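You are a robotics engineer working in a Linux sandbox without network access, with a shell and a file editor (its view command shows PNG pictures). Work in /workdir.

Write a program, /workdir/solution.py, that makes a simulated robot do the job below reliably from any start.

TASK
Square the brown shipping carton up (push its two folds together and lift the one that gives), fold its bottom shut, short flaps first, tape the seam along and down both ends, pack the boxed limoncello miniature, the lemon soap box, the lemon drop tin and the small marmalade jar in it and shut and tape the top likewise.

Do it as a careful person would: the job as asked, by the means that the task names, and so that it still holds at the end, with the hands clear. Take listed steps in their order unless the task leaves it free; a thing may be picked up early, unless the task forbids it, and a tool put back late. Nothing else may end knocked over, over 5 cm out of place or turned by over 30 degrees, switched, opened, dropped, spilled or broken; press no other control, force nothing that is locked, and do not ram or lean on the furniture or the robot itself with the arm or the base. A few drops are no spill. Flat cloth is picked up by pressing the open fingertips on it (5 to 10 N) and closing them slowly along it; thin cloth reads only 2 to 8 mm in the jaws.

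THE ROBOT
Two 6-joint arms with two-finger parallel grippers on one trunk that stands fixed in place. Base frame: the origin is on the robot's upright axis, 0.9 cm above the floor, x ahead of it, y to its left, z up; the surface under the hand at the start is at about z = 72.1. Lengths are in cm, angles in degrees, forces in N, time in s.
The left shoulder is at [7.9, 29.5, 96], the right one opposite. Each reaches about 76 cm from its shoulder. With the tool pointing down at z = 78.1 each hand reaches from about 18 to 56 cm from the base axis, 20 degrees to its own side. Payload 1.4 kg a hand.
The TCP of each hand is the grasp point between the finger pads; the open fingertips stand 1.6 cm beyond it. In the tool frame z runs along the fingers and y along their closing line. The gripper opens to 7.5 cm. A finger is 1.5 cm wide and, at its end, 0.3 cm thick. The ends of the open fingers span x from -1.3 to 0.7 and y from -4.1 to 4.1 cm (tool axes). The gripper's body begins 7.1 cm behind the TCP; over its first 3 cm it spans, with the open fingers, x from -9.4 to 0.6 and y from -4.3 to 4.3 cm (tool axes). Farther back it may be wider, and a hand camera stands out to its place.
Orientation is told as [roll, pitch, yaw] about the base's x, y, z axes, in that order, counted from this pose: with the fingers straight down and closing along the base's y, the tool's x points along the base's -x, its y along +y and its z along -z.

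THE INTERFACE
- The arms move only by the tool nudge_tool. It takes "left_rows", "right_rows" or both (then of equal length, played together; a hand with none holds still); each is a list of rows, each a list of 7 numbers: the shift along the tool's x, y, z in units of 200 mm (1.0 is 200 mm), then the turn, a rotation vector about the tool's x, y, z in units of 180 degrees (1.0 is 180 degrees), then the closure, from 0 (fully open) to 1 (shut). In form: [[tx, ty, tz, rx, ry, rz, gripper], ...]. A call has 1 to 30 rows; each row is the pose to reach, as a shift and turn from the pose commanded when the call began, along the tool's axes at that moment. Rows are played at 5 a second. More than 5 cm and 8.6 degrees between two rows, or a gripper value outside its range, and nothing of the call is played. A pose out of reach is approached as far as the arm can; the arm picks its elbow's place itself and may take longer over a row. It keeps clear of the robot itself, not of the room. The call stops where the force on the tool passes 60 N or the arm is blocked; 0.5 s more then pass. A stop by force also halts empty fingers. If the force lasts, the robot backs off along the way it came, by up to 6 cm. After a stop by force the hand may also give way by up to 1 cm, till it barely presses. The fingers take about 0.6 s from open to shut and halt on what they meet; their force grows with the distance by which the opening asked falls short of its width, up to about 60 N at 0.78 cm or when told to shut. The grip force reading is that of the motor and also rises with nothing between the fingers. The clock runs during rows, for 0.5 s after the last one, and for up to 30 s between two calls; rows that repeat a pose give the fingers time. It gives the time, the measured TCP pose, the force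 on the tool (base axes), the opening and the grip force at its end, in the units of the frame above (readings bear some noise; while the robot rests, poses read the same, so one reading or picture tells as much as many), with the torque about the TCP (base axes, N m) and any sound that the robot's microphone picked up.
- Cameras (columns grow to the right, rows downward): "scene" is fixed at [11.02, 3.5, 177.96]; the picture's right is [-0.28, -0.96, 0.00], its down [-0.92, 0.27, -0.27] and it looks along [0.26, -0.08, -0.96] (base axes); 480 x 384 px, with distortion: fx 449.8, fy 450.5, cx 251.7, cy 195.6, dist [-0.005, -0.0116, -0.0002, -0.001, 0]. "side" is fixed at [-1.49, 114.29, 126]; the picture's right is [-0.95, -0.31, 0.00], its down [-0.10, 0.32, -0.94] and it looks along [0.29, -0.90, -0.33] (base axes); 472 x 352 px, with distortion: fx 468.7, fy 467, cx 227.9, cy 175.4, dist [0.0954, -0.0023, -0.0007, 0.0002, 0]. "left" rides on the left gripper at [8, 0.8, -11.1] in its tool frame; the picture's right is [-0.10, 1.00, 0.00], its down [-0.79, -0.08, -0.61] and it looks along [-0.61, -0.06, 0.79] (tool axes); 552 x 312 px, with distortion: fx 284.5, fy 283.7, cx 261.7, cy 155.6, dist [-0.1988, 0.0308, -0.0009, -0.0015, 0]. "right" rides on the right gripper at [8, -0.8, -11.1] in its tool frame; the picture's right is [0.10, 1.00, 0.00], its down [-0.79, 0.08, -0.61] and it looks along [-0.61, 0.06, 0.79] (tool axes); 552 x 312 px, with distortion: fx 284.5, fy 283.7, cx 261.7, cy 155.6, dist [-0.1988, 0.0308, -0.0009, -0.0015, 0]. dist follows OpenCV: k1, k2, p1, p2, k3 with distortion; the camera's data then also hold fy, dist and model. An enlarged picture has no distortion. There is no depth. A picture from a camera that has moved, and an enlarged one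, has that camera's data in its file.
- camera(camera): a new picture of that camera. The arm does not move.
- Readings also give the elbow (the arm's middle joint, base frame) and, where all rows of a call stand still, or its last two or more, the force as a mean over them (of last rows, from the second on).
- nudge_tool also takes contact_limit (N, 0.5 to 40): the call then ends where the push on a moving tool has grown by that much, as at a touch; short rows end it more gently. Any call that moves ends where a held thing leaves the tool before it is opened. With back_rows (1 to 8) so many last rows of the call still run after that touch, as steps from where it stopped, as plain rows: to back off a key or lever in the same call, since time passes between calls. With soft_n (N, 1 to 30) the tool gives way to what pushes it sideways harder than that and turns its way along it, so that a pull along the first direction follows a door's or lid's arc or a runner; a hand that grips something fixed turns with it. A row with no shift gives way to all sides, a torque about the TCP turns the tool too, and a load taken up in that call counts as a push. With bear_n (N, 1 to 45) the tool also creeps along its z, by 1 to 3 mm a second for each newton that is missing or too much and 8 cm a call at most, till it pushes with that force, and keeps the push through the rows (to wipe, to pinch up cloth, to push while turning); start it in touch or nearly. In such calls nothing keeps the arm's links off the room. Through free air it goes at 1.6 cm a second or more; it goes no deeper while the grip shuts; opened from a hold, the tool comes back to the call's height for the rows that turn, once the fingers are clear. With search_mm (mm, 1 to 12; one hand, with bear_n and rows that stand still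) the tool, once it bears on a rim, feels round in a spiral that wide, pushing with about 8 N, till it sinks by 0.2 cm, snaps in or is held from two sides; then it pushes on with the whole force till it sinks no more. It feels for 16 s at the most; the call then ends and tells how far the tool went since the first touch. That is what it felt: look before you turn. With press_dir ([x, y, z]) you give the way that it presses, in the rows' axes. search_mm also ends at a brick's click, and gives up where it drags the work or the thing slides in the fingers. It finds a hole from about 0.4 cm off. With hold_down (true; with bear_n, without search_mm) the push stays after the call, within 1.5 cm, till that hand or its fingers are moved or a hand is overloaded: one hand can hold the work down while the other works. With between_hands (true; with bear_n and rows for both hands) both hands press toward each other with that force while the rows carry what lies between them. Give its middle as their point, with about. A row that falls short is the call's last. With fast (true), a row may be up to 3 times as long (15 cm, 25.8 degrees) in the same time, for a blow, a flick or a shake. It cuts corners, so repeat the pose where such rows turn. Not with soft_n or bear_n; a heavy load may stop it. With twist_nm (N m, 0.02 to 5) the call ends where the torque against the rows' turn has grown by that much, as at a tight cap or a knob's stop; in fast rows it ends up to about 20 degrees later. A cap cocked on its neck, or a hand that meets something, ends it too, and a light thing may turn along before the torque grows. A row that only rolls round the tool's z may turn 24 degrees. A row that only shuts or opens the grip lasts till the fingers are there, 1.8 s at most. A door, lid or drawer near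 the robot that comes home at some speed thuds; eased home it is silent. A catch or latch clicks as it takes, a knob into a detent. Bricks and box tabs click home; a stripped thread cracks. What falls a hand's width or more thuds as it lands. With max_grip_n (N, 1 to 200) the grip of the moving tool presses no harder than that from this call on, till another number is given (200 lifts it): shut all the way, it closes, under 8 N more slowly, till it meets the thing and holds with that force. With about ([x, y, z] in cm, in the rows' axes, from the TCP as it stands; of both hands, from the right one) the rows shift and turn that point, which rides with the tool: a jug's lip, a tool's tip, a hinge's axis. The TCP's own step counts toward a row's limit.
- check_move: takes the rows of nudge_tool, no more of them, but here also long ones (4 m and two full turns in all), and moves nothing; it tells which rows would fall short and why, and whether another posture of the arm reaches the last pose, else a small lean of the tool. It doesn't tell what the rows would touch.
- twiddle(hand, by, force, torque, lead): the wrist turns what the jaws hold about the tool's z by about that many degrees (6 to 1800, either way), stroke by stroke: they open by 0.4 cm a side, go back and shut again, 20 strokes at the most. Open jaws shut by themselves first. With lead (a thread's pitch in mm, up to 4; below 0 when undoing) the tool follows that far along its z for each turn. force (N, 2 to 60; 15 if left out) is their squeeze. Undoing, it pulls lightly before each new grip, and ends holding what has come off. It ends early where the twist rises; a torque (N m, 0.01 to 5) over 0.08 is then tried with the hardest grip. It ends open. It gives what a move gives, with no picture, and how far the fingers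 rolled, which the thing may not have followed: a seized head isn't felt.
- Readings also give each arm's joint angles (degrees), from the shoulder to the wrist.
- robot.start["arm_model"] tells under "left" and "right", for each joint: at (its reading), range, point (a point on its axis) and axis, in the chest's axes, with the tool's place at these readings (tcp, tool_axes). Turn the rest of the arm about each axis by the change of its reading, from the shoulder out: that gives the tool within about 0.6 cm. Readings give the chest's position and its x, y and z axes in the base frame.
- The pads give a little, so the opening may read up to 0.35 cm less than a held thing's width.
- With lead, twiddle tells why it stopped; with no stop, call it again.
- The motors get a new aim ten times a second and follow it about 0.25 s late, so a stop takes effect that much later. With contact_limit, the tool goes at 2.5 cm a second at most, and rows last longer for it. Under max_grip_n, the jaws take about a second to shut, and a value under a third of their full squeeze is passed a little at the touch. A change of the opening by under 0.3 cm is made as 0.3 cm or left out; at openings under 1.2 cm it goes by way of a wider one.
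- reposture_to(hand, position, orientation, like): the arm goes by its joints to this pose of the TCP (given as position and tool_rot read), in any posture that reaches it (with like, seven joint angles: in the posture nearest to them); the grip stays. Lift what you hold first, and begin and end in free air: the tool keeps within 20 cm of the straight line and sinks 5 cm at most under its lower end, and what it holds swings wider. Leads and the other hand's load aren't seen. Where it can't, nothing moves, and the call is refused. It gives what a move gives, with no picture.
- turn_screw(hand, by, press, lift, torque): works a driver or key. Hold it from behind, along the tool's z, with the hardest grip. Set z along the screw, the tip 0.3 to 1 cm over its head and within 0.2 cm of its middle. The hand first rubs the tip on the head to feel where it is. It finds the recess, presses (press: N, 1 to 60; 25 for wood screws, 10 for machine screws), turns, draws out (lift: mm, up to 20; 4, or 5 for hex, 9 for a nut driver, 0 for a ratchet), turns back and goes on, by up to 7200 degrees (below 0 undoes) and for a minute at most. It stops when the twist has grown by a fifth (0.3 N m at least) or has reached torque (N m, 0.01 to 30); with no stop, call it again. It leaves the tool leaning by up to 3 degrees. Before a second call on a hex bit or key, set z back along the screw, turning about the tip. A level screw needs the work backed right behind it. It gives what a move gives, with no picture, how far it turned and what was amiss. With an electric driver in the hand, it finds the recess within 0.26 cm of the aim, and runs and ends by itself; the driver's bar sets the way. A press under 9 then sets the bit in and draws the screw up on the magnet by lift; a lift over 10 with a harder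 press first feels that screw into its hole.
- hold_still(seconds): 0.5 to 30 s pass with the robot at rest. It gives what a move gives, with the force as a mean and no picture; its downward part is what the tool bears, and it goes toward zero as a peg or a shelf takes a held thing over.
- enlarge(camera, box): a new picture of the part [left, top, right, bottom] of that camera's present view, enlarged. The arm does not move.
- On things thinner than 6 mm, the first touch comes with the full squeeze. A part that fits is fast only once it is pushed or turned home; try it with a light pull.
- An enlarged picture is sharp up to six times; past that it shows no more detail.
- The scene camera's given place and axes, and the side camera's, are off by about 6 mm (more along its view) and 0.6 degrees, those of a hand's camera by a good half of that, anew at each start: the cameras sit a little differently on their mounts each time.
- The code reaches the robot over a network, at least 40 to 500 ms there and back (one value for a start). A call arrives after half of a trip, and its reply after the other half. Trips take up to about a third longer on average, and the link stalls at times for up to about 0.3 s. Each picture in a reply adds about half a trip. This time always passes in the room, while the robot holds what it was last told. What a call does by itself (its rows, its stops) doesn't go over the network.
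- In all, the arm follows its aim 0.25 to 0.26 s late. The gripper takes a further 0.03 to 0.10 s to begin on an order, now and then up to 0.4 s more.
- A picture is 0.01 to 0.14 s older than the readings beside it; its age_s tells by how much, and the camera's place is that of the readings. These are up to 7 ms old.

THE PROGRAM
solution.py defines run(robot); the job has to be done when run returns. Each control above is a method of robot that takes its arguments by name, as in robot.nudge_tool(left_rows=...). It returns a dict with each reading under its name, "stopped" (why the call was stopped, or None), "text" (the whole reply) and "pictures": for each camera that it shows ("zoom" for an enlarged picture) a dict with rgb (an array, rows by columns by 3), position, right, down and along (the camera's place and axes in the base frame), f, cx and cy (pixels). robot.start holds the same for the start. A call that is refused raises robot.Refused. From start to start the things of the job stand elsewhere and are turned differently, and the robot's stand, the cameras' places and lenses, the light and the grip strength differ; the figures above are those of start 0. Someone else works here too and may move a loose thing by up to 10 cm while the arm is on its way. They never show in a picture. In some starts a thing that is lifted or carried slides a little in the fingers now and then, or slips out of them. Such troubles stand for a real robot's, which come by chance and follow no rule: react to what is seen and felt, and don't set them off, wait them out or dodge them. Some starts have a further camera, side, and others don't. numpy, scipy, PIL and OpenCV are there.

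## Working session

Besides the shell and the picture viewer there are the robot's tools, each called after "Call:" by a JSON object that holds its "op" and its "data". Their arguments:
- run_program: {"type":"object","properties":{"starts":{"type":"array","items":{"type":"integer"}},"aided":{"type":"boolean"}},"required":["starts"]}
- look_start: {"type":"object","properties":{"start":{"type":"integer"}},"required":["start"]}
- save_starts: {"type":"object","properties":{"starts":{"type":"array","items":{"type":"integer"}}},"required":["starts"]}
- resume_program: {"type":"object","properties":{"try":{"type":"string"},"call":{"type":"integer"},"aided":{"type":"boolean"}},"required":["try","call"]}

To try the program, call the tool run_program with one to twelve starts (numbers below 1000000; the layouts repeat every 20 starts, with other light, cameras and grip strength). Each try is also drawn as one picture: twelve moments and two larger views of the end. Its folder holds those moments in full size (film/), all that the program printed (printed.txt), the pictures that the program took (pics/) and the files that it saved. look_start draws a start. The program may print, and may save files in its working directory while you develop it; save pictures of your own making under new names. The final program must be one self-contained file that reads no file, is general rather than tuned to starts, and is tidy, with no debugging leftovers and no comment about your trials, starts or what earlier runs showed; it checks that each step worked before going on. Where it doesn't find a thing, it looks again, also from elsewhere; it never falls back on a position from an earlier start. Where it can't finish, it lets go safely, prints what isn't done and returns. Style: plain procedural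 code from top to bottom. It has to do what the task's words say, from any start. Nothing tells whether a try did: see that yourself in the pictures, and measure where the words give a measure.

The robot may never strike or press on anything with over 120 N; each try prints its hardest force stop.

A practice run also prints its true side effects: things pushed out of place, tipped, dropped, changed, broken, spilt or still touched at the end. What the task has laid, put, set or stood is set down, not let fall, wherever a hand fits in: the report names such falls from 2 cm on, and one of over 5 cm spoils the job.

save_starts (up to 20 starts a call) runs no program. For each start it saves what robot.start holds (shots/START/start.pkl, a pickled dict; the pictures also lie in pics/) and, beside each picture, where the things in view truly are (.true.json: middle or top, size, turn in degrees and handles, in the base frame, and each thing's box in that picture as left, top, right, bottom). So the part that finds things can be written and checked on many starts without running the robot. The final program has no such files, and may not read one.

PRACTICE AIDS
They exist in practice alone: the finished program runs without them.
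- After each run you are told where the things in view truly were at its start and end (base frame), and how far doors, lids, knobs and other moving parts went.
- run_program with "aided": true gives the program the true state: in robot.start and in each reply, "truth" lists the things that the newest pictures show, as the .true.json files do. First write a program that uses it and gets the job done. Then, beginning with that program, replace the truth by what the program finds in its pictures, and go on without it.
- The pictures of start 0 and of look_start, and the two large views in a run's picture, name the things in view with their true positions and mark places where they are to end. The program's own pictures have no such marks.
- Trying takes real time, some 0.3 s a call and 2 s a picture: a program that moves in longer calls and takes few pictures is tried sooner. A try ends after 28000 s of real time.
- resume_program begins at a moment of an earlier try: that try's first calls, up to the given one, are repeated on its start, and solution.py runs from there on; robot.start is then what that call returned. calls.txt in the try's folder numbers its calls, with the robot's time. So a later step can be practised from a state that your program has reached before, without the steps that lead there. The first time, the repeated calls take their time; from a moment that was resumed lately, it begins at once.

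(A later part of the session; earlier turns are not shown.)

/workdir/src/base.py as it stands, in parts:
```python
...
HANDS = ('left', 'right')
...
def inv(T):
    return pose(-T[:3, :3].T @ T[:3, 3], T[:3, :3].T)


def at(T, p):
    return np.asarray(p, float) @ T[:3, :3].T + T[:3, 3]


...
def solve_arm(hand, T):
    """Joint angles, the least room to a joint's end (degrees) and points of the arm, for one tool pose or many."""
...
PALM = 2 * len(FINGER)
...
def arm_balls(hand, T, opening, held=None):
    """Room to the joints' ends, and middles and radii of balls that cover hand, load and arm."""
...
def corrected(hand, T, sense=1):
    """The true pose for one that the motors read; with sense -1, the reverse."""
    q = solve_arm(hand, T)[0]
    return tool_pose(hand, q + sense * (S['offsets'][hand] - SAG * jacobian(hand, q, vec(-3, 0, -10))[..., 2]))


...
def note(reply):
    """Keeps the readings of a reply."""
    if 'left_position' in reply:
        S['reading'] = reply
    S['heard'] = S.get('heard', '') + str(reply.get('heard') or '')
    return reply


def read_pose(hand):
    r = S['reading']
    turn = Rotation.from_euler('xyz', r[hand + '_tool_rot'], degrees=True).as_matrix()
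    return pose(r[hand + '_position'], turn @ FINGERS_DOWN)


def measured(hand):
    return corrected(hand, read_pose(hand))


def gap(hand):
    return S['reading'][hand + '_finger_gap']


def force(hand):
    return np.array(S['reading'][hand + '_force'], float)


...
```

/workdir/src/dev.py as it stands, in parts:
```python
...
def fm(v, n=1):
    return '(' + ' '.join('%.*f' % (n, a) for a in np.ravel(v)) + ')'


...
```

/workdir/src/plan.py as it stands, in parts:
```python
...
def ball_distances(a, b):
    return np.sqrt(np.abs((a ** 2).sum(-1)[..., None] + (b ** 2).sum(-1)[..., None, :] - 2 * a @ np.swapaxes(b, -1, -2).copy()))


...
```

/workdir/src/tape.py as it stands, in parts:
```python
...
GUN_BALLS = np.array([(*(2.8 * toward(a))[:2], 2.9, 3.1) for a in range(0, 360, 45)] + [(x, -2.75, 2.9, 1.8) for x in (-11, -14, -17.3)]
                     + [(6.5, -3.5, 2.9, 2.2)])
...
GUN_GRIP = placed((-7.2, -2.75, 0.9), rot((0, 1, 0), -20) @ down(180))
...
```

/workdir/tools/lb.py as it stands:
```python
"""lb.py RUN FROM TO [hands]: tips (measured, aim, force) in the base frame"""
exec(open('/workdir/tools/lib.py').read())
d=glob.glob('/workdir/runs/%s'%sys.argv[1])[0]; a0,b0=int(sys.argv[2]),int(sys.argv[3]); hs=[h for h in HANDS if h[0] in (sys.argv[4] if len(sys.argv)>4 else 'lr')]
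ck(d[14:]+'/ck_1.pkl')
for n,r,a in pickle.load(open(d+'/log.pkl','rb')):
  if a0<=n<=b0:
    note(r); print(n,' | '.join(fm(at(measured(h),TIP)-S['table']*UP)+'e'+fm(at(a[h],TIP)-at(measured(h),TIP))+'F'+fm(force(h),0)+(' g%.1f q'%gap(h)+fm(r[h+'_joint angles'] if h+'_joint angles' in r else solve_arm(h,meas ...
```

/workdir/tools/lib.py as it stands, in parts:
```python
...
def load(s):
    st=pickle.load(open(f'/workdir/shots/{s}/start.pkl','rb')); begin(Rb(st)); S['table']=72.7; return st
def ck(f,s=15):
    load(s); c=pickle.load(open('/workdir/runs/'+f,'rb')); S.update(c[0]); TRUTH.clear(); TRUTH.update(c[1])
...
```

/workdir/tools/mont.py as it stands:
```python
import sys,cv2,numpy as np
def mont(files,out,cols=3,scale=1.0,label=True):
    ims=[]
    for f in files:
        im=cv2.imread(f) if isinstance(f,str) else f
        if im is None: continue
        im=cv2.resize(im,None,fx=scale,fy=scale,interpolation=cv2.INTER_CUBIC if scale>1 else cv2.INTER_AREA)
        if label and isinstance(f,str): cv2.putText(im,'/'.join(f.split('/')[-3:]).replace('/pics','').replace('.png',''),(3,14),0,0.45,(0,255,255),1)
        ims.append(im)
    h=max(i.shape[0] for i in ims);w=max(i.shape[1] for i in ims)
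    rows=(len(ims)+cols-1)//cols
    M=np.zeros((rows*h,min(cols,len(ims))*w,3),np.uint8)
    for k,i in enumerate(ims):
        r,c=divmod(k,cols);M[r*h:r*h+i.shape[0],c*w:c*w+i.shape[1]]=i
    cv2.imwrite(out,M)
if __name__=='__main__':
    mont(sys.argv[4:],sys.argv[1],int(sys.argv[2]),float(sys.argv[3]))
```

View /workdir/view/a.png

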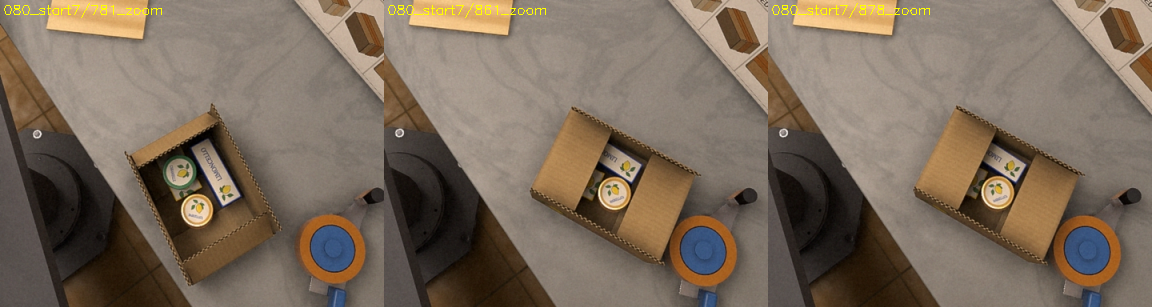

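```bash
cd /workdir && python3 tools/lb.py 080_start7 788 799 r | cut -c1-70; echo; sed -n '/CHECKPOINT 2/,$p' runs/080_start4/log.txt | head -12 | cut -c1-130; python3 tools/lb.py 080_start4 317 318 l; echo;  python3 tools/lb.py 080_start13 100 114; echo; python3 tools/lb.py 080_start13 250 252;  grep -m3 "calibr\|push_folds\|CHECK" runs/080_start13/log.txt; grep -h calibrated runs/080_*/log.txt | sed -n '0~2p' | cut -c18-
```

```text
788 (53.7 -16.9 14.8)e(-0.1 0.1 -0.1)F(2 -1 3) g0.3 q(5 38 0 78 45 77 
789 (53.6 -16.8 14.8)e(-0.3 0.8 -0.1)F(1 -3 2) g0.3 q(6 38 0 78 44 77 
790 (53.5 -16.5 15.0)e(-0.4 1.3 -0.4)F(3 -4 4) g0.3 q(6 37 0 79 44 78 
791 (53.3 -16.3 15.1)e(-0.5 1.9 -0.5)F(3 -6 6) g0.3 q(7 36 0 79 44 79 
792 (53.3 -16.0 15.3)e(-0.7 2.3 -0.6)F(2 -6 5) g0.3 q(8 36 0 79 44 80 
793 (53.3 -15.6 15.4)e(-1.0 2.6 -0.8)F(3 -6 4) g0.3 q(8 35 0 80 43 81 
794 (53.4 -15.1 15.5)e(-1.4 2.8 -0.9)F(6 -6 6) g0.3 q(9 35 0 80 42 82 
795 (53.6 -14.6 15.7)e(-1.8 3.0 -1.0)F(2 -7 5) g0.3 q(10 34 0 81 42 83
796 (53.6 -14.2 15.7)e(-2.1 3.4 -1.1)F(1 -8 6) g0.3 q(11 34 0 81 41 84
797 (53.7 -13.7 15.8)e(-2.4 3.6 -1.1)F(0 -9 5) g0.3 q(12 34 0 82 40 86
798 (51.4 -10.2 14.9)e(-0.2 0.2 -0.3)F(-1 -0 0) g6.5 q(14 34 0 83 41 8
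799 (49.8 -11.2 18.0)e(0.1 0.0 0.8)F(0 0 -0) g6.5 q(13 30 0 83 46 80 6

CHECKPOINT 2 call 120 clock 365.7
[134] carry r 1.4 2-9 to (45 -11 -124): (47 -10 -125) a85  sh0.58 | a83 
[150] carry r 1.8 0-9 to (45 -15 -52): (46 -14 -56) a87  sh0.58 | a88 
[167] bend: (45 -14 -57) a88 (29 33) sh0.52 | a88 lb=28 rb=28
[189] pair (2 4): (45 -14 -56) a88 (69 68) sh0.58 | a88 lb=66 rb=65
   [192] stopped in row 8 (right hand): the held thing left the tool; the commanded pose is now the measured one
[197] crease r 2.1/2.1: (44 -13 -61) a88  sh0.60 | a87 rb=65
[204] crease r 2.0/2.1: (44 -14 -56) a87  sh0.56 | a87 
[221] bend: (44 -14 -55) a87 (22 20) sh0.68 | a88 bb=22 fb=20
[241] pair (0 4): (44 -15 -55) a87 (53 52) sh0.50 | a87 bb=24 fb=50
CHECKPOINT 3 call 242 clock 612.3
   gun move [-8.  4. 40.] room 15.7
317 (55.0 -5.6 17.2)e(-6.5 5.0 -10.4)F(-1 1 14) g7.5 q(31 49 0 57 33 73 -14)
318 (57.6 -7.3 18.8)e(-15.2 11.2 -19.4)F(-2 2 2) g7.5 q(31 50 0 57 24 72 -13)

100 (33.4 -16.7 1.0)e(-2.1 3.3 -4.1)F(-0 -1 9) | (41.9 -44.8 1.0)e(-2.1 1.3 -2.2)F(-1 0 9)
101 (34.0 -16.5 0.9)e(3.3 2.6 -3.4)F(-11 4 12) | (42.1 -44.9 1.1)e(2.6 0.0 -1.4)F(-6 2 11)
102 (33.7 -16.4 5.4)e(0.3 -0.1 0.5)F(0 1 -2) | (42.0 -44.8 5.8)e(0.0 -0.1 0.3)F(-1 -0 -0)
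103 (29.4 41.0 45.4)e(-0.3 -0.2 -0.0)F(0 -0 1) | (42.0 -44.8 5.8)e(0.0 -0.1 0.3)F(0 0 -1)
104 (29.4 41.0 45.4)e(-0.3 -0.2 -0.0)F(0 0 0) | (29.1 -40.7 45.4)e(0.1 -0.1 -0.0)F(1 1 -1)
107 (33.7 -16.7 5.3)e(0.1 -0.1 -0.5)F(-0 -0 0) | (29.1 -40.7 45.4)e(0.1 -0.1 -0.0)F(0 2 -1)
108 (33.7 -16.7 5.3)e(0.1 -0.1 -0.5)F(0 0 1) | (42.0 -44.9 5.2)e(-0.1 0.1 -0.4)F(2 -0 1)
109 (33.5 -16.7 1.0)e(-2.1 3.2 -4.1)F(1 -0 10) | (41.9 -44.7 1.0)e(-1.8 1.2 -2.1)F(0 1 9)
110 (34.0 -16.5 0.9)e(3.3 2.6 -3.4)F(-9 4 13) | (42.0 -44.9 1.0)e(3.0 -0.1 -1.4)F(-6 4 13)
111 (33.9 -16.4 5.4)e(0.2 -0.1 0.4)F(2 -4 -1) | (41.8 -44.8 5.8)e(0.3 -0.1 0.3)F(-0 0 -2)
112 (29.3 40.9 45.5)e(-0.2 -0.1 -0.1)F(1 -0 2) | (41.8 -44.8 5.8)e(0.3 -0.1 0.3)F(0 1 -1)
113 (29.3 41.0 45.5)e(-0.2 -0.2 -0.1)F(1 -0 1) | (29.2 -40.9 45.4)e(-0.1 0.1 0.0)F(1 2 0)

250 (44.8 -15.6 -0.1)e(-1.4 0.1 -1.9)F(-2 4 4) | (27.7 -52.7 4.1)e(-0.4 0.2 -0.1)F(-1 -1 1)
251 (44.8 -15.6 -0.1)e(-1.4 0.1 -1.9)F(-2 3 6) | (28.7 -49.2 3.3)e(0.4 0.3 0.2)F(-1 1 -1)
252 (39.7 -20.4 0.2)e(-2.4 -1.0 -1.6)F(1 -1 1) | (29.0 -48.7 1.3)e(-0.2 0.2 -1.4)F(1 -0 0)
   calibrated on 19 of 19 tips 4 cost 48 table 71.75
   calibrated on 19 of 19 tips 4 cost 51 table 71.72
CHECKPOINT 1 call 69 clock 155.7
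19 of 19 tips 4 cost 44 table 71.84
14 of 14 tips 4 cost 23 table 73.01
19 of 19 tips 4 cost 36 table 72.33
18 of 18 tips 4 cost 39 table 72.06
19 of 19 tips 4 cost 51 table 71.72
19 of 19 tips 4 cost 138 table 71.83
19 of 19 tips 4 cost 105 table 72.18
19 of 19 tips 4 cost 55 table 71.82
19 of 19 tips 4 cost 24 table 72.55
19 of 19 tips 4 cost 41 table 72.74
19 of 19 tips 4 cost 24 table 72.21
19 of 19 tips 4 cost 42 table 73.04
```

```bash
cd /workdir && sed -n '1,22p' runs/080_start13/log.txt | cut -c1-110 | uniq; n=$(grep -m1 -o "^\[[0-9]*\] push_folds" runs/080_start13/log.txt | tr -dc 0-9); python3 tools/lb.py 080_start13 $((n-20)) $((n-7)) | sed -n '1,5p;12,14p'; python3 tools/mont.py view/a.png 3 0.9 $(ls runs/080_start13/pics/*scene.png | tail -1) $(ls runs/080_start1/pics/*scene.png | sed -n '5p') $(ls runs/080_start12/pics/*scene.png | sed -n '4p')
```

```text
   squaring place (40 -28 -116) 4.9 room 2.9; now (39 -28 -112) 2.5
   calibrated on 19 of 19 tips 4 cost 48 table 71.75
   calibrated on 19 of 19 tips 4 cost 51 table 71.72
CHECKPOINT 1 call 69 clock 155.7
   squaring place (42 -28 -116) 4.9 room 2.2; now (39 -28 -112) 2.3
[146] push_folds: (35 -35 -110) a2  sh0.81 | a2 
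   squaring place (42 -28 -116) 4.9 room 2.2; now (38 -28 -110) 1.2
   squaring place (42 -28 -116) 4.9 room 2.2; now (38 -28 -111) 1.3
   squaring place (42 -28 -116) 4.9 room 2.2; now (38 -28 -111) 1.4
   squaring place (42 -28 -116) 4.9 room 2.2; now (38 -28 -111) 1.5
[225] push_folds: (35 -35 -109) a2  sh0.88 | a2 
   squaring place (42 -28 -116) 4.9 room 2.2; now (37 -28 -109) 0.1
   squaring place (40 -28 -116) 5.0 room 2.8; now (40 -28 -116) 5.0
   [252] stopped in row 13 (right hand): the force on the tool passed its limit at 60 N (the readings are from
126 (42.9 -14.9 0.0)e(-1.4 0.0 -1.9)F(-2 4 7) | (29.3 -40.9 45.5)e(-0.2 0.1 -0.1)F(0 1 2)
127 (42.9 -14.9 0.0)e(-1.4 0.0 -1.9)F(-2 4 5) | (27.9 -53.1 4.1)e(-0.1 0.2 -0.1)F(-1 2 0)
128 (42.9 -14.9 0.0)e(-1.4 -0.0 -1.9)F(-1 4 4) | (29.1 -50.9 0.2)e(0.2 1.7 -0.2)F(-1 -4 2)
129 (42.6 -15.5 0.1)e(-6.3 -5.6 -0.9)F(5 11 8) | (29.4 -49.5 0.2)e(-0.4 2.2 -0.3)F(-2 -2 2)
130 (38.9 -19.0 0.4)e(-6.8 -7.8 2.7)F(5 14 5) | (29.4 -54.1 1.9)e(-0.4 6.6 -0.7)F(-4 -11 0)
137 (37.7 -20.2 0.4)e(-5.7 -6.6 2.6)F(6 12 6) | (29.7 -55.7 2.5)e(-0.7 8.3 -1.3)F(-4 -14 -1)
138 (38.8 -19.4 0.2)e(-3.7 -3.4 0.0)F(4 8 5) | (30.3 -54.6 5.8)e(-1.0 7.9 -1.3)F(-3 -11 0)
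139 (41.3 -17.5 0.2)e(-4.8 -3.3 -1.1)F(2 11 7) | (31.3 -51.1 9.5)e(-1.2 10.2 -1.0)F(-6 -16 4)
```

View /workdir/view/a.png

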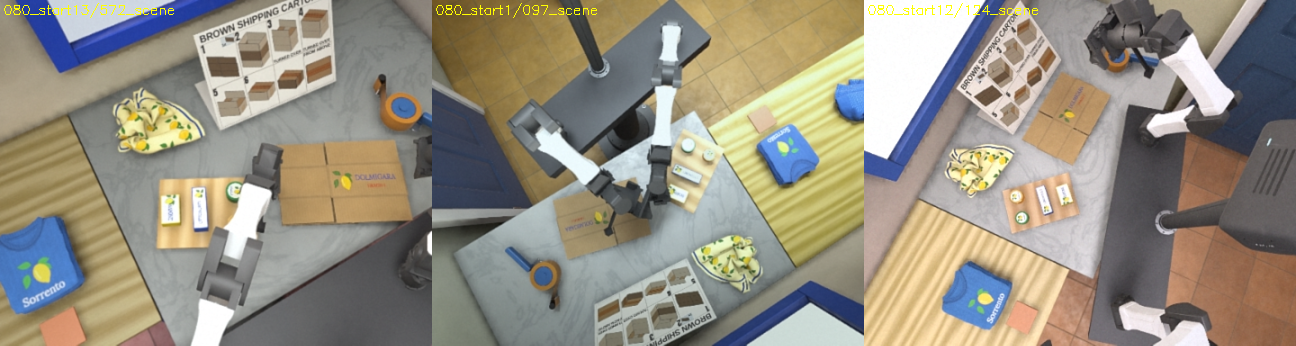

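```bash
cd /workdir && sed -n '/\[453\]/,/\[489\]/p' runs/080_start2/log.txt | cut -c1-150; python3 tools/lb.py 080_start2 459 473 l | cut -c1-58; echo; grep -h "^   grip" runs/080_start{0,5,7,11,19}/log.txt | cut -c9-100 | head -40 | awk 'NR%3==0'; grep -h "tape \[" runs/080_*/log.txt | tr -d '\n'; echo; cat tools/tl.py
```

```text
[453] carry l 2.4 0-9 to (43 -28 -80): (43 -28 -80) a87  sh0.73 | a87 
[454] pack_thing: (43 -28 -80) a88  sh0.73 | a87 
   limoncello right take -0.1 put -2.4 pitch -18
   limoncello left take -403.1 put 2.1 pitch 12
   limoncello right take 0.3 put 1.6 pitch -24
   close limoncello 0.73 (-0.2 0.1) 0
   [462] heard: crack
   grip 3.24 at r (0.09 -0.11 0.82)(3 0 1) gap 3.26 at r (0.00 0.02 1.39)(-2 -4 2)
[472] pack_thing: (43 -28 -80) a88  sh0.73 | a87 
   limoncello right take 2.0 put -0.1 pitch -12
   close limoncello 0.69 (-0.3 0.2) 0
   grip 3.19 at r (-0.33 0.04 0.83)(-2 -2 0) [484] pack_thing: (43 -28 -80) a88  sh0.73 | a87 
   seek limoncello scene 0.58 (36.4 5.9 71.8) 60 0.0 9
   seek limoncello left 0.64 (35.7 5.8 71.8) 60 0.0 9
   limoncello right take 2.0 put -0.1 pitch -12
   [489] right hand out of reach, approached as far as the arm can: row 22 (row 22: the arm would meet the other arm; short by 1.4 cm and 2.0 degrees)
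459 (29.4 40.6 45.4)e(-0.2 0.2 -0.1)F(0 0 -0) g6.5 q(-23 -
460 (29.4 40.6 45.4)e(-0.2 0.2 -0.1)F(1 -1 1) g6.5 q(-23 -
461 (29.4 40.6 45.4)e(-0.2 0.2 -0.1)F(1 0 1) g6.5 q(-23 -2
462 (29.4 40.6 45.4)e(-0.2 0.2 -0.1)F(1 1 2) g6.5 q(-23 -2
463 (29.4 40.6 45.4)e(-0.2 0.2 -0.1)F(1 0 1) g6.5 q(-23 -2
464 (29.4 40.6 45.4)e(-0.2 0.2 -0.1)F(2 -1 0) g6.5 q(-23 -
465 (29.4 40.6 45.4)e(-0.2 0.2 -0.1)F(1 -1 1) g6.5 q(-23 -
466 (29.4 40.6 45.4)e(-0.2 0.2 -0.1)F(1 -1 0) g6.5 q(-23 -
467 (29.4 40.6 45.4)e(-0.2 0.2 -0.1)F(1 -1 1) g6.5 q(-23 -
468 (29.4 40.6 45.4)e(-0.2 0.2 -0.1)F(2 -1 2) g6.5 q(-23 -
469 (29.4 40.6 45.4)e(-0.2 0.2 -0.1)F(1 -0 1) g6.5 q(-23 -
470 (29.4 40.6 45.4)e(-0.2 0.2 -0.1)F(1 -1 1) g6.5 q(-23 -
471 (29.4 40.6 45.4)e(-0.2 0.2 -0.1)F(1 -1 1) g6.5 q(-23 -

5.03 at r (1.07 0.48 0.94)(3 4 1) gap 5.03 at r (-1.02 0.06 1.22)(-5 -1 4)
5.50 at l (-0.44 0.50 0.25)(0 -0 -1) gap 5.50 at l (-0.20 0.94 0.54)(-2 4 0)
3.78 at r (-0.27 0.10 0.73)(0 1 2) gap 3.78 at r (0.24 0.27 1.19)(-1 -0 1)
4.80 at l (-0.57 -0.45 1.03)(0 0 1) gap 4.80 at l (-0.58 -0.55 1.42)(-4 3 0)
5.70 at r (-0.47 0.55 0.39)(-0 1 -1) gap 5.70 at r (-0.70 -0.14 0.71)(-1 -0 2)
5.09 at l (0.57 0.07 0.34)(1 2 0) gap 5.07 at l (0.53 0.10 0.73)(2 -2 -1)
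5.33 at r (-0.36 0.30 1.05)(1 1 1) gap 5.33 at r (-0.26 0.01 1.31)(0 0 0)
3.51 at l (0.81 -0.10 1.13)(2 -2 2) gap 3.46 at l (0.79 0.08 1.35)(-2 3 4)
4.64 at r (-0.95 -0.20 0.86)(-0 2 3) gap 4.64 at r (-0.78 0.08 1.05)(-3 0 4)
5.75 at r (-0.07 -0.86 0.93)(-2 -2 0) gap 5.75 at r (-0.86 0.09 1.27)(-4 0 5)
4.73 at l (0.37 0.13 0.44)(-2 1 1) gap 4.73 at l (0.45 -0.06 1.17)(-4 4 6)
5.38 at r (0.72 0.08 0.33)(2 1 1) gap 5.38 at r (-0.73 -0.20 0.53)(-1 -0 1)
   tape [4, 1, 9, 1] False True 26   tape [4, 0, 9, 3] False True 26   tape [4, 0, 9, 1] False True 26   tape [3, 1, 10, 1] False True 26   tape [1, 1, 7, 2] True True 38   tape [4, 1, 9, 3] True True 26   tape [4, 1, 9, 4] True True 26   tape [3, 1, 9, 3] True True 26   tape [5, 1, 10, 3] True True 26   tape [0, 0, 0, 0] False False 38   tape [5, 2, 10, 3] True True 26   tape [4, 1, 9, 1] False True 26   tape [4, 1, 9, 2] True True 26   tape [4, 1, 10, 3] True True 26
"""tl.py run/ck.pkl FROM TO: the roller's way in the carton's frame"""
exec(open('/workdir/tools/lib.py').read())
ck(sys.argv[1]); K=S['carton']; up=np.sign(K[2,1])
if TRUTH: print('truth-seen',true_carton()[0][:3,3]-K[:3,3])
for n,r,a in pickle.load(open('/workdir/runs/%s/log.pkl'%(sys.argv[4] if len(sys.argv)>4 else sys.argv[1].split('/')[0]),'rb')):
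  if int(sys.argv[2])<=n<=int(sys.argv[3]):
    note(r); G=inv(K)@measured('right')@inv(GUN_GRIP); f=lambda p:p*(-1,up,1)-(0,5.2,0)
    print(n,fm(f(at(G,ROLLER))),'p%.0f'%math.degrees(math.atan2(G[0,0],-up*G[1,0])),fm(force('right')@K[:3,:3]*(-1,up,1),0),'L',fm(f(at(inv(K)@measured('left'),TIP))),r.get('heard') or '')
```

```bash
cd /workdir && python3 tools/lb.py 080_start2 459 463 r | cut -c1-58; python3 - <<'EOF'
import pickle,glob,re
for d in sorted(glob.glob('runs/080_*')):
    L=pickle.load(open(d+'/log.pkl','rb')); out=[]; prev={'left':0,'right':0}
    for n,r,a in L:
        for h in prev:
            g,f=r[h+'_finger_gap'],r[h+'_finger_force']
            if 3<g<6.2 and f>5 and prev[h]>7: out.append('%s%.2f/%.0f'%(h[0],g,f))
            prev[h]=g
    if out: print(d[-7:],*out)
EOF
grep -n "^46[0-3]" runs/080_start2/calls.txt | cut -c1-150; grep -h "tape \[" runs/080_start{0,5,11}/log.txt | tr -d '\n'; echo; python3 tools/tl.py 080_start0/ck_3.pkl 326 357 | cut -c1-75
```

```text
459 (58.1 -7.0 5.5)e(0.1 -0.0 -0.4)F(-5 -2 1) g7.5 q(22 67
460 (57.6 -7.2 1.7)e(0.4 0.1 -0.2)F(-3 -1 -0) g7.5 q(22 71
461 (58.2 -7.0 1.9)e(0.1 0.1 -0.2)F(-1 0 1) g7.5 q(22 73 0
462 (58.1 -7.0 1.7)e(0.2 0.1 -0.0)F(3 0 1) g3.2 q(22 73 0 
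463 (57.7 -7.2 7.9)e(0.4 0.2 0.9)F(1 0 -1) g3.3 q(22 64 0 
_start0 l3.85/14 r3.81/13 r5.03/15 l4.98/12 r5.05/14 l5.50/9 r5.49/17
start11 l3.51/7 r3.46/10 l4.75/14 r4.64/11 l5.32/13 r5.37/16 r5.75/17
start19 l3.58/14 r3.56/16 l4.73/16 r4.91/8 r5.92/11 r5.38/14
_start2 r3.24/9 r3.19/9
_start5 l3.78/11 r3.78/10 l4.99/15 r4.99/12 l4.80/16 r4.80/14 l5.74/14 r5.70/14
_start7 l3.79/11 r3.79/12 l5.09/13 r5.07/15 l5.30/16 r5.33/15 l5.57/15 r5.58/10
460:460 1019.7 s nudge_tool
461:461 1020.6 s nudge_tool
462:462 1025.2 s nudge_tool
463:463 1027.1 s nudge_tool
   tape [4, 1, 9, 1] False True 26   tape [4, 0, 9, 3] False True 26   tape [4, 0, 9, 1] False True 26   tape [3, 1, 10, 1] False True 26   tape [1, 1, 7, 2] True True 38   tape [5, 2, 10, 3] True True 26   tape [4, 1, 9, 1] False True 26   tape [4, 1, 9, 2] True True 26   tape [4, 1, 9, 3] True True 26   tape [4, 1, 9, 4] True True 26
truth-seen [1.11 1.31 0.34]
326 (-7.1 0.8 0.3) p16 (-0 4 1) L (6.6 5.7 0.1) 
327 (-7.1 0.8 0.3) p16 (-1 4 1) L (5.0 3.4 6.0) 
328 (-7.1 0.8 0.3) p16 (-1 4 1) L (5.7 -1.3 6.2) 
329 (-6.3 0.8 -0.1) p19 (-1 3 1) L (5.7 -1.3 6.2) 
330 (-5.3 0.8 0.1) p22 (-1 4 2) L (5.7 -1.3 6.2) rip
331 (-3.8 0.8 0.2) p24 (-2 3 1) L (5.7 -1.3 6.2) 
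332 (-2.1 0.8 0.1) p26 (-2 2 -0) L (5.7 -1.3 6.2) rip
333 (-0.8 0.8 0.3) p28 (-1 3 1) L (5.7 -1.3 6.2) rip
334 (0.6 0.8 0.2) p30 (-2 3 1) L (5.7 -1.3 6.2) rip
335 (2.1 0.8 0.2) p32 (-1 3 0) L (5.7 -1.3 6.2) rip
336 (3.5 0.8 0.0) p34 (0 3 -0) L (5.7 -1.3 6.2) 
337 (4.7 0.8 -0.0) p36 (-0 4 -0) L (5.7 -1.3 6.2) rip
338 (6.0 0.9 -0.1) p38 (-1 2 -1) L (5.7 -1.3 6.2) rip
339 (7.5 0.9 0.0) p40 (-1 2 -2) L (5.7 -1.3 6.2) rip
340 (9.0 0.9 0.1) p42 (-1 3 -0) L (5.7 -1.3 6.2) 
341 (10.2 0.9 0.0) p45 (-2 3 -1) L (5.7 -1.3 6.2) rip
342 (12.7 -0.7 -0.1) p54 (1 -1 -0) L (5.7 -1.3 6.2) 
343 (10.2 -0.4 -1.4) p58 (9 -4 3) L (5.2 -1.3 6.3) rip
344 (10.2 -1.7 -0.5) p58 (6 -3 -1) L (5.2 -1.3 6.3) 
345 (10.2 -3.1 -0.3) p58 (8 -3 -1) L (5.2 -1.3 6.3) rip
346 (10.3 -4.5 -0.3) p58 (6 -2 -1) L (5.2 -1.3 6.3) rip
347 (10.3 -5.7 0.0) p58 (6 -3 -1) L (5.2 -1.3 6.3) 
348 (11.0 -5.3 -0.0) p30 (4 -4 -1) L (5.2 -1.3 6.3) snap
349 (15.9 -5.6 -0.2) p28 (-1 -4 -1) L (5.2 -1.3 6.3) 
350 (15.9 -5.6 -0.2) p28 (-2 -5 -2) L (5.0 4.5 5.9) 
351 (15.9 -5.6 -0.2) p28 (-1 -4 0) L (50.2 27.5 26.0) 
352 (-23.2 -5.0 -10.5) p-43 (-1 -4 0) L (50.3 27.5 26.0) 
353 (-30.5 -7.5 -27.8) p89 (-1 -3 0) L (50.3 27.5 26.0) 
354 (-30.3 -14.6 -28.1) p90 (2 3 1) L (50.3 27.5 26.0) 
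355 (-30.5 -14.6 -28.2) p90 (1 1 -0) L (50.3 27.5 26.0) 
356 (-29.9 -8.1 -27.8) p90 (-0 -1 -0) L (50.3 27.5 26.0) 
357 (-0.6 11.3 -29.2) p-19 (-1 -1 -1) L (50.3 27.5 26.0) 
```

```bash
cd /workdir && cat > /tmp/a.py <<'EOF'
exec(open('/workdir/tools/lib.py').read())
import re
names=['f']*PALM+['palm']*9+['body1','body2','knob','cam1','cam2','cam3','CAM']; arm=['up1','up2','up3','elbow','fo0','fo1','fo2','fo3','fo4','bend','w1','w2','wrist']
held=np.column_stack([at(inv(GUN_GRIP), GUN_BALLS[:, :3]), GUN_BALLS[:, 3]]); nr=names+['roll']*8+['h11','h14','h17','nose']+arm
def near(L,R,gl,gr):
    _,a,ra=arm_balls('left',L,gl); _,b,rb=arm_balls('right',R,gr,held)
    D=ball_distances(a,b)-ra[:,None]-rb; i,k=np.unravel_index(D.argmin(),D.shape); return D.min(),'%.1f %s-%s'%(D.min(),(names+arm)[i],nr[k])
for d in sorted(glob.glob('/workdir/runs/080_*')):
    ck(d[14:]+'/ck_1.pkl'); ev=[int(a) for a in re.findall(r'\[(\d+)\] \w+ hand out of reach',open(d+'/log.txt').read())]
    run=[]
    for n,r,a in pickle.load(open(d+'/log.pkl','rb')):
        if ev and n>ev[0]: break
        note(r); g=gap('left'),gap('right'); on=abs(g[1]-2.18)<0.05 and g[0]<0.5
        if on: run.append((near(*[corrected(h,a[h],-1) for h in HANDS],*g),near(*[read_pose(h) for h in HANDS],*g),n,fm(solve_arm('left',read_pose('left'))[0],0),fm(solve_arm('left',a['left'])[0]-solve_arm('left',measured('left'))[0],0),fm(force('left'),0)))
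        if run and (not on or (ev and n==ev[0])):
            m=min(run); print(d[-7:],'EVENT' if ev and n==ev[0] else '',m[2],'aim',m[0][1],'read',min(o[1] for o in run)[1],*m[3:]); run=[]
EOF
python3 /tmp/a.py
```

```text
_start0  247 aim 54.6 elbow-up1 read 55.1 elbow-up1 (-26 -24 85 70 90 -1) (-2 -1 1 0 -1 -1) (0 -0 1)
_start0  277 aim 4.2 elbow-h17 read 5.3 palm-nose (25 43 79 22 40 -2) (-0 9 7 11 16 -4) (-1 1 26)
_start0  312 aim 56.2 elbow-up1 read 56.8 elbow-up1 (-26 -24 85 70 90 -2) (-1 -0 0 0 -1 -0) (2 -0 0)
_start0  342 aim 5.0 elbow-h17 read 5.1 palm-roll (26 47 70 36 36 -27) (-0 10 5 9 17 -3) (1 -0 27)
_start0  364 aim 56.3 elbow-up1 read 56.7 elbow-up1 (-26 -25 86 70 90 -2) (-1 0 -1 1 -1 -0) (1 0 -1)
_start0  397 aim 4.5 elbow-h17 read 4.6 palm-nose (27 54 54 50 43 -16) (-0 10 5 7 17 -4) (-2 -1 25)
_start0  418 aim 56.5 elbow-up1 read 56.8 elbow-up1 (-27 -24 84 71 89 -2) (0 0 0 0 0 0) (1 -0 -0)
_start0  459 aim 6.0 palm-roll read 4.9 palm-roll (26 48 56 46 45 9) (-0 -0 -0 1 -0 -0) (-7 3 -2)
_start0  476 aim 56.1 elbow-up1 read 56.3 elbow-up1 (-26 -24 85 70 90 -1) (0 -0 0 0 0 0) (-0 -1 -0)
_start0  519 aim 3.7 palm-roll read 3.9 palm-nose (28 49 52 47 47 -3) (0 -2 3 -1 -0 0) (-5 2 -2)
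_start0  913 aim 58.2 elbow-up1 read 58.5 elbow-up1 (-25 -24 84 70 91 -0) (-2 -1 1 1 -2 -2) (2 1 2)
_start0  940 aim 57.5 elbow-up1 read 57.7 elbow-up1 (-25 -24 85 70 91 -0) (0 0 -0 0 0 0) (-0 -0 0)
start11  289 aim 59.5 elbow-up1 read 59.4 elbow-up1 (-26 -25 85 71 89 -5) (0 0 0 -0 0 0) (0 0 0)
start11  303 aim 60.1 elbow-up1 read 60.2 elbow-up1 (-26 -25 85 71 89 -5) (0 0 0 -0 0 0) (-0 -0 0)
start11  333 aim 5.9 elbow-h17 read 4.9 palm-roll (30 52 58 48 44 -2) (-0 10 5 6 18 -5) (-2 0 26)
start11  751 aim 60.0 elbow-up1 read 60.3 elbow-up1 (-25 -25 85 71 90 -5) (-0 0 -0 0 -0 -0) (1 0 2)
start11  781 aim 2.2 elbow-h17 read 4.2 palm-roll (27 57 71 18 40 -5) (-0 10 5 12 16 -4) (1 -1 26)
start11  808 aim 59.6 elbow-up1 read 59.6 elbow-up1 (-24 -25 85 71 90 -4) (-1 0 0 -0 -1 -1) (1 -1 2)
start18  310 aim 57.2 elbow-up1 read 57.6 elbow-up1 (-25 -24 85 73 91 2) (-1 -0 -0 1 -1 -1) (1 -1 1)
start19  319 aim 57.1 up2-up1 read 57.1 up1-up1 (-24 -25 85 66 88 4) (-0 -1 1 -0 -0 -0) (0 -0 2)
start19  333 aim 58.1 up2-up1 read 58.3 up1-up1 (-24 -25 85 66 88 4) (-0 -1 1 -0 -0 -0) (0 -1 1)
start19  364 aim 2.7 elbow-h17 read 2.9 palm-roll (32 49 68 19 40 7) (-0 10 6 13 15 -4) (1 -1 25)
start19  724 aim 58.1 up2-up1 read 58.3 up1-up1 (-24 -25 85 65 88 4) (-1 -1 1 0 0 -0) (1 -0 1)
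start19 EVENT 753 aim 2.6 fo0-h17 read 3.7 fo2-h17 (26 57 74 0 32 -7) (-0 10 6 14 15 -3) (0 -0 25)
_start2  330 aim 60.3 elbow-up1 read 60.4 elbow-up1 (-23 -25 85 66 90 2) (-0 -0 0 0 0 -0) (1 -0 1)
_start2  344 aim 61.0 elbow-up1 read 61.3 elbow-up1 (-23 -25 85 66 90 2) (-0 -0 0 0 0 -0) (1 0 1)
_start2  375 aim 4.6 elbow-h17 read 3.5 palm-roll (45 56 51 40 46 12) (-0 10 6 9 18 -5) (0 0 25)
_start3  248 aim 57.4 elbow-up1 read 57.5 elbow-up1 (-25 -24 84 70 90 1) (-0 -0 0 -0 0 -0) (1 0 -0)
_start3  262 aim 59.4 elbow-up1 read 59.7 elbow-up1 (-25 -24 84 70 90 1) (-0 -0 0 -0 0 -0) (0 0 0)
_start3 EVENT 291 aim 3.0 fo0-h17 read 4.3 fo2-h17 (30 42 85 3 37 -4) (-0 10 6 17 13 -3) (-1 -1 25)
_start4  247 aim 56.7 up2-up1 read 56.8 up2-up1 (-26 -24 84 71 91 2) (-0 -0 0 1 0 -0) (1 -1 2)
_start4  261 aim 58.0 up2-up1 read 58.2 up2-up1 (-26 -24 84 71 91 2) (-0 -0 0 1 0 -0) (2 0 1)
_start4  291 aim 0.7 elbow-h17 read 2.0 palm-roll (27 42 85 11 35 -5) (-1 9 8 13 16 -2) (-2 -3 24)
_start4  315 aim 58.2 up2-up1 read 58.4 up1-up1 (-25 -24 84 72 91 2) (-1 -0 0 0 -0 -0) (1 -1 0)
_start5  424 aim 57.2 elbow-up1 read 57.1 elbow-up1 (-25 -24 85 68 87 -2) (-0 -0 0 0 0 0) (1 0 2)
_start5  438 aim 57.3 elbow-up1 read 57.6 elbow-up1 (-25 -24 85 68 87 -2) (-0 -0 0 0 0 0) (1 -0 1)
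_start5  469 aim 2.1 elbow-h17 read 3.7 palm-roll (31 44 81 13 30 -30) (-0 10 6 14 15 -1) (-2 0 26)
_start5  841 aim 57.0 elbow-up1 read 57.2 elbow-up1 (-25 -25 85 68 87 -1) (0 -0 0 0 0 -0) (1 -0 1)
_start5  871 aim 1.4 elbow-h17 read 3.8 palm-roll (26 58 66 18 38 -17) (-0 10 6 13 16 -3) (0 -0 26)
_start5  893 aim 56.9 elbow-up1 read 57.1 elbow-up1 (-25 -25 86 67 87 -2) (-0 0 -1 1 0 0) (1 0 1)
_start5  923 aim 1.4 elbow-h17 read 3.8 palm-roll (27 59 66 19 38 -18) (-0 10 6 12 15 -3) (-0 -0 27)
_start5  946 aim 57.3 elbow-up1 read 57.0 elbow-up1 (-25 -25 86 68 87 -2) (0 0 -1 0 1 0) (0 1 2)
_start7  395 aim 55.8 up2-up1 read 55.8 up2-up1 (-25 -24 84 67 87 -1) (0 -1 0 1 1 0) (2 -1 1)
_start7  409 aim 57.5 up2-up1 read 57.7 up1-up1 (-25 -24 84 67 87 -1) (0 -1 0 1 1 0) (-0 -0 2)
_start7  440 aim 2.9 elbow-h17 read 3.8 palm-roll (26 41 79 22 38 -4) (-0 9 6 11 17 -4) (-0 -0 26)
_start7  871 aim 57.5 up1-up1 read 57.6 up1-up1 (-24 -25 84 67 88 -1) (-1 -0 1 -0 -0 -1) (1 -0 1)
```

```bash
cd /workdir && cat > /tmp/a.py <<'EOF'
exec(open('/workdir/tools/lib.py').read())
import re
names=np.array(['f']*PALM+['palm']*9+['body','body','knob','bar','bar','bar','CAM']+['up','up','up','elbow','fo0','fo1','fo2','fo3','fo4','bend','w1','w2','wrist'])
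def near(L,R,gl,gr):
    _,a,ra=arm_balls('left',L,gl); _,b,rb=arm_balls('right',R,gr)
    return ball_distances(a,b)-ra[:,None]-rb
def table(D): return {(a,b):D[names==a][:,names==b].min() for a in set(names) for b in set(names)}
OK=[99,99];EV=[]
for d in sorted(glob.glob('/workdir/runs/080_*')):
    ck(d[14:]+'/ck_1.pkl'); ev=[int(a) for a in re.findall(r'\[(\d+)\] \w+ hand out of reach',open(d+'/log.txt').read())]
    for n,r,a in pickle.load(open(d+'/log.pkl','rb')):
        note(r); g=gap('left'),gap('right'); A=[corrected(h,a[h],-1) for h in HANDS]
        D=[near(*A,*g),near(read_pose('left'),A[1],*g)]
        if ev and n==ev[0]: EV.append((d[-7:],D)); break
        OK=[np.minimum(o,x) for o,x in zip(OK,D)]
for s,D in EV:
  if s[-2:] in ('19','t3'):
    for k in (0,1):
        t,o=table(D[k]),table(OK[k]); print(s,k,' '.join('%s-%s %.1f/%.1f'%(*p,t[p],o[p]) for p in sorted(t,key=t.get) if t[p]<o[p]+0.3 and t[p]<9))
EOF
python3 /tmp/a.py; python3 tools/tl.py 080_start3/ck_3.pkl 289 291 | cut -c1-75;  python3 tools/tl.py 080_start19/ck_6.pkl 751 753 | cut -c1-75
```

```text
start19 0 fo0-f 4.5/4.7 fo0-knob 7.3/7.7 fo0-body 8.6/8.6
start19 1 fo2-f 6.4/6.3 fo1-knob 8.2/8.0
_start3 0 fo0-f 5.0/4.7
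_start3 1 fo4-f 6.7/6.4
truth-seen [0.22 0.13 0.39]
289 (7.5 1.0 0.0) p41 (-2 1 -1) L (5.4 -1.5 5.9) 
290 (9.0 1.0 -0.0) p43 (-1 2 -2) L (5.4 -1.5 5.9) rip
291 (10.2 1.0 0.0) p44 (-1 3 -1) L (5.4 -1.5 5.9) rip
truth-seen [ 0.06 -0.68  0.35]
751 (7.7 1.0 -0.0) p41 (-2 3 1) L (5.6 -1.7 -5.7) 
752 (8.9 1.0 -0.0) p43 (-2 3 1) L (5.6 -1.7 -5.7) rip
753 (9.5 1.0 -0.0) p44 (-3 2 3) L (5.6 -1.7 -5.7) 
```

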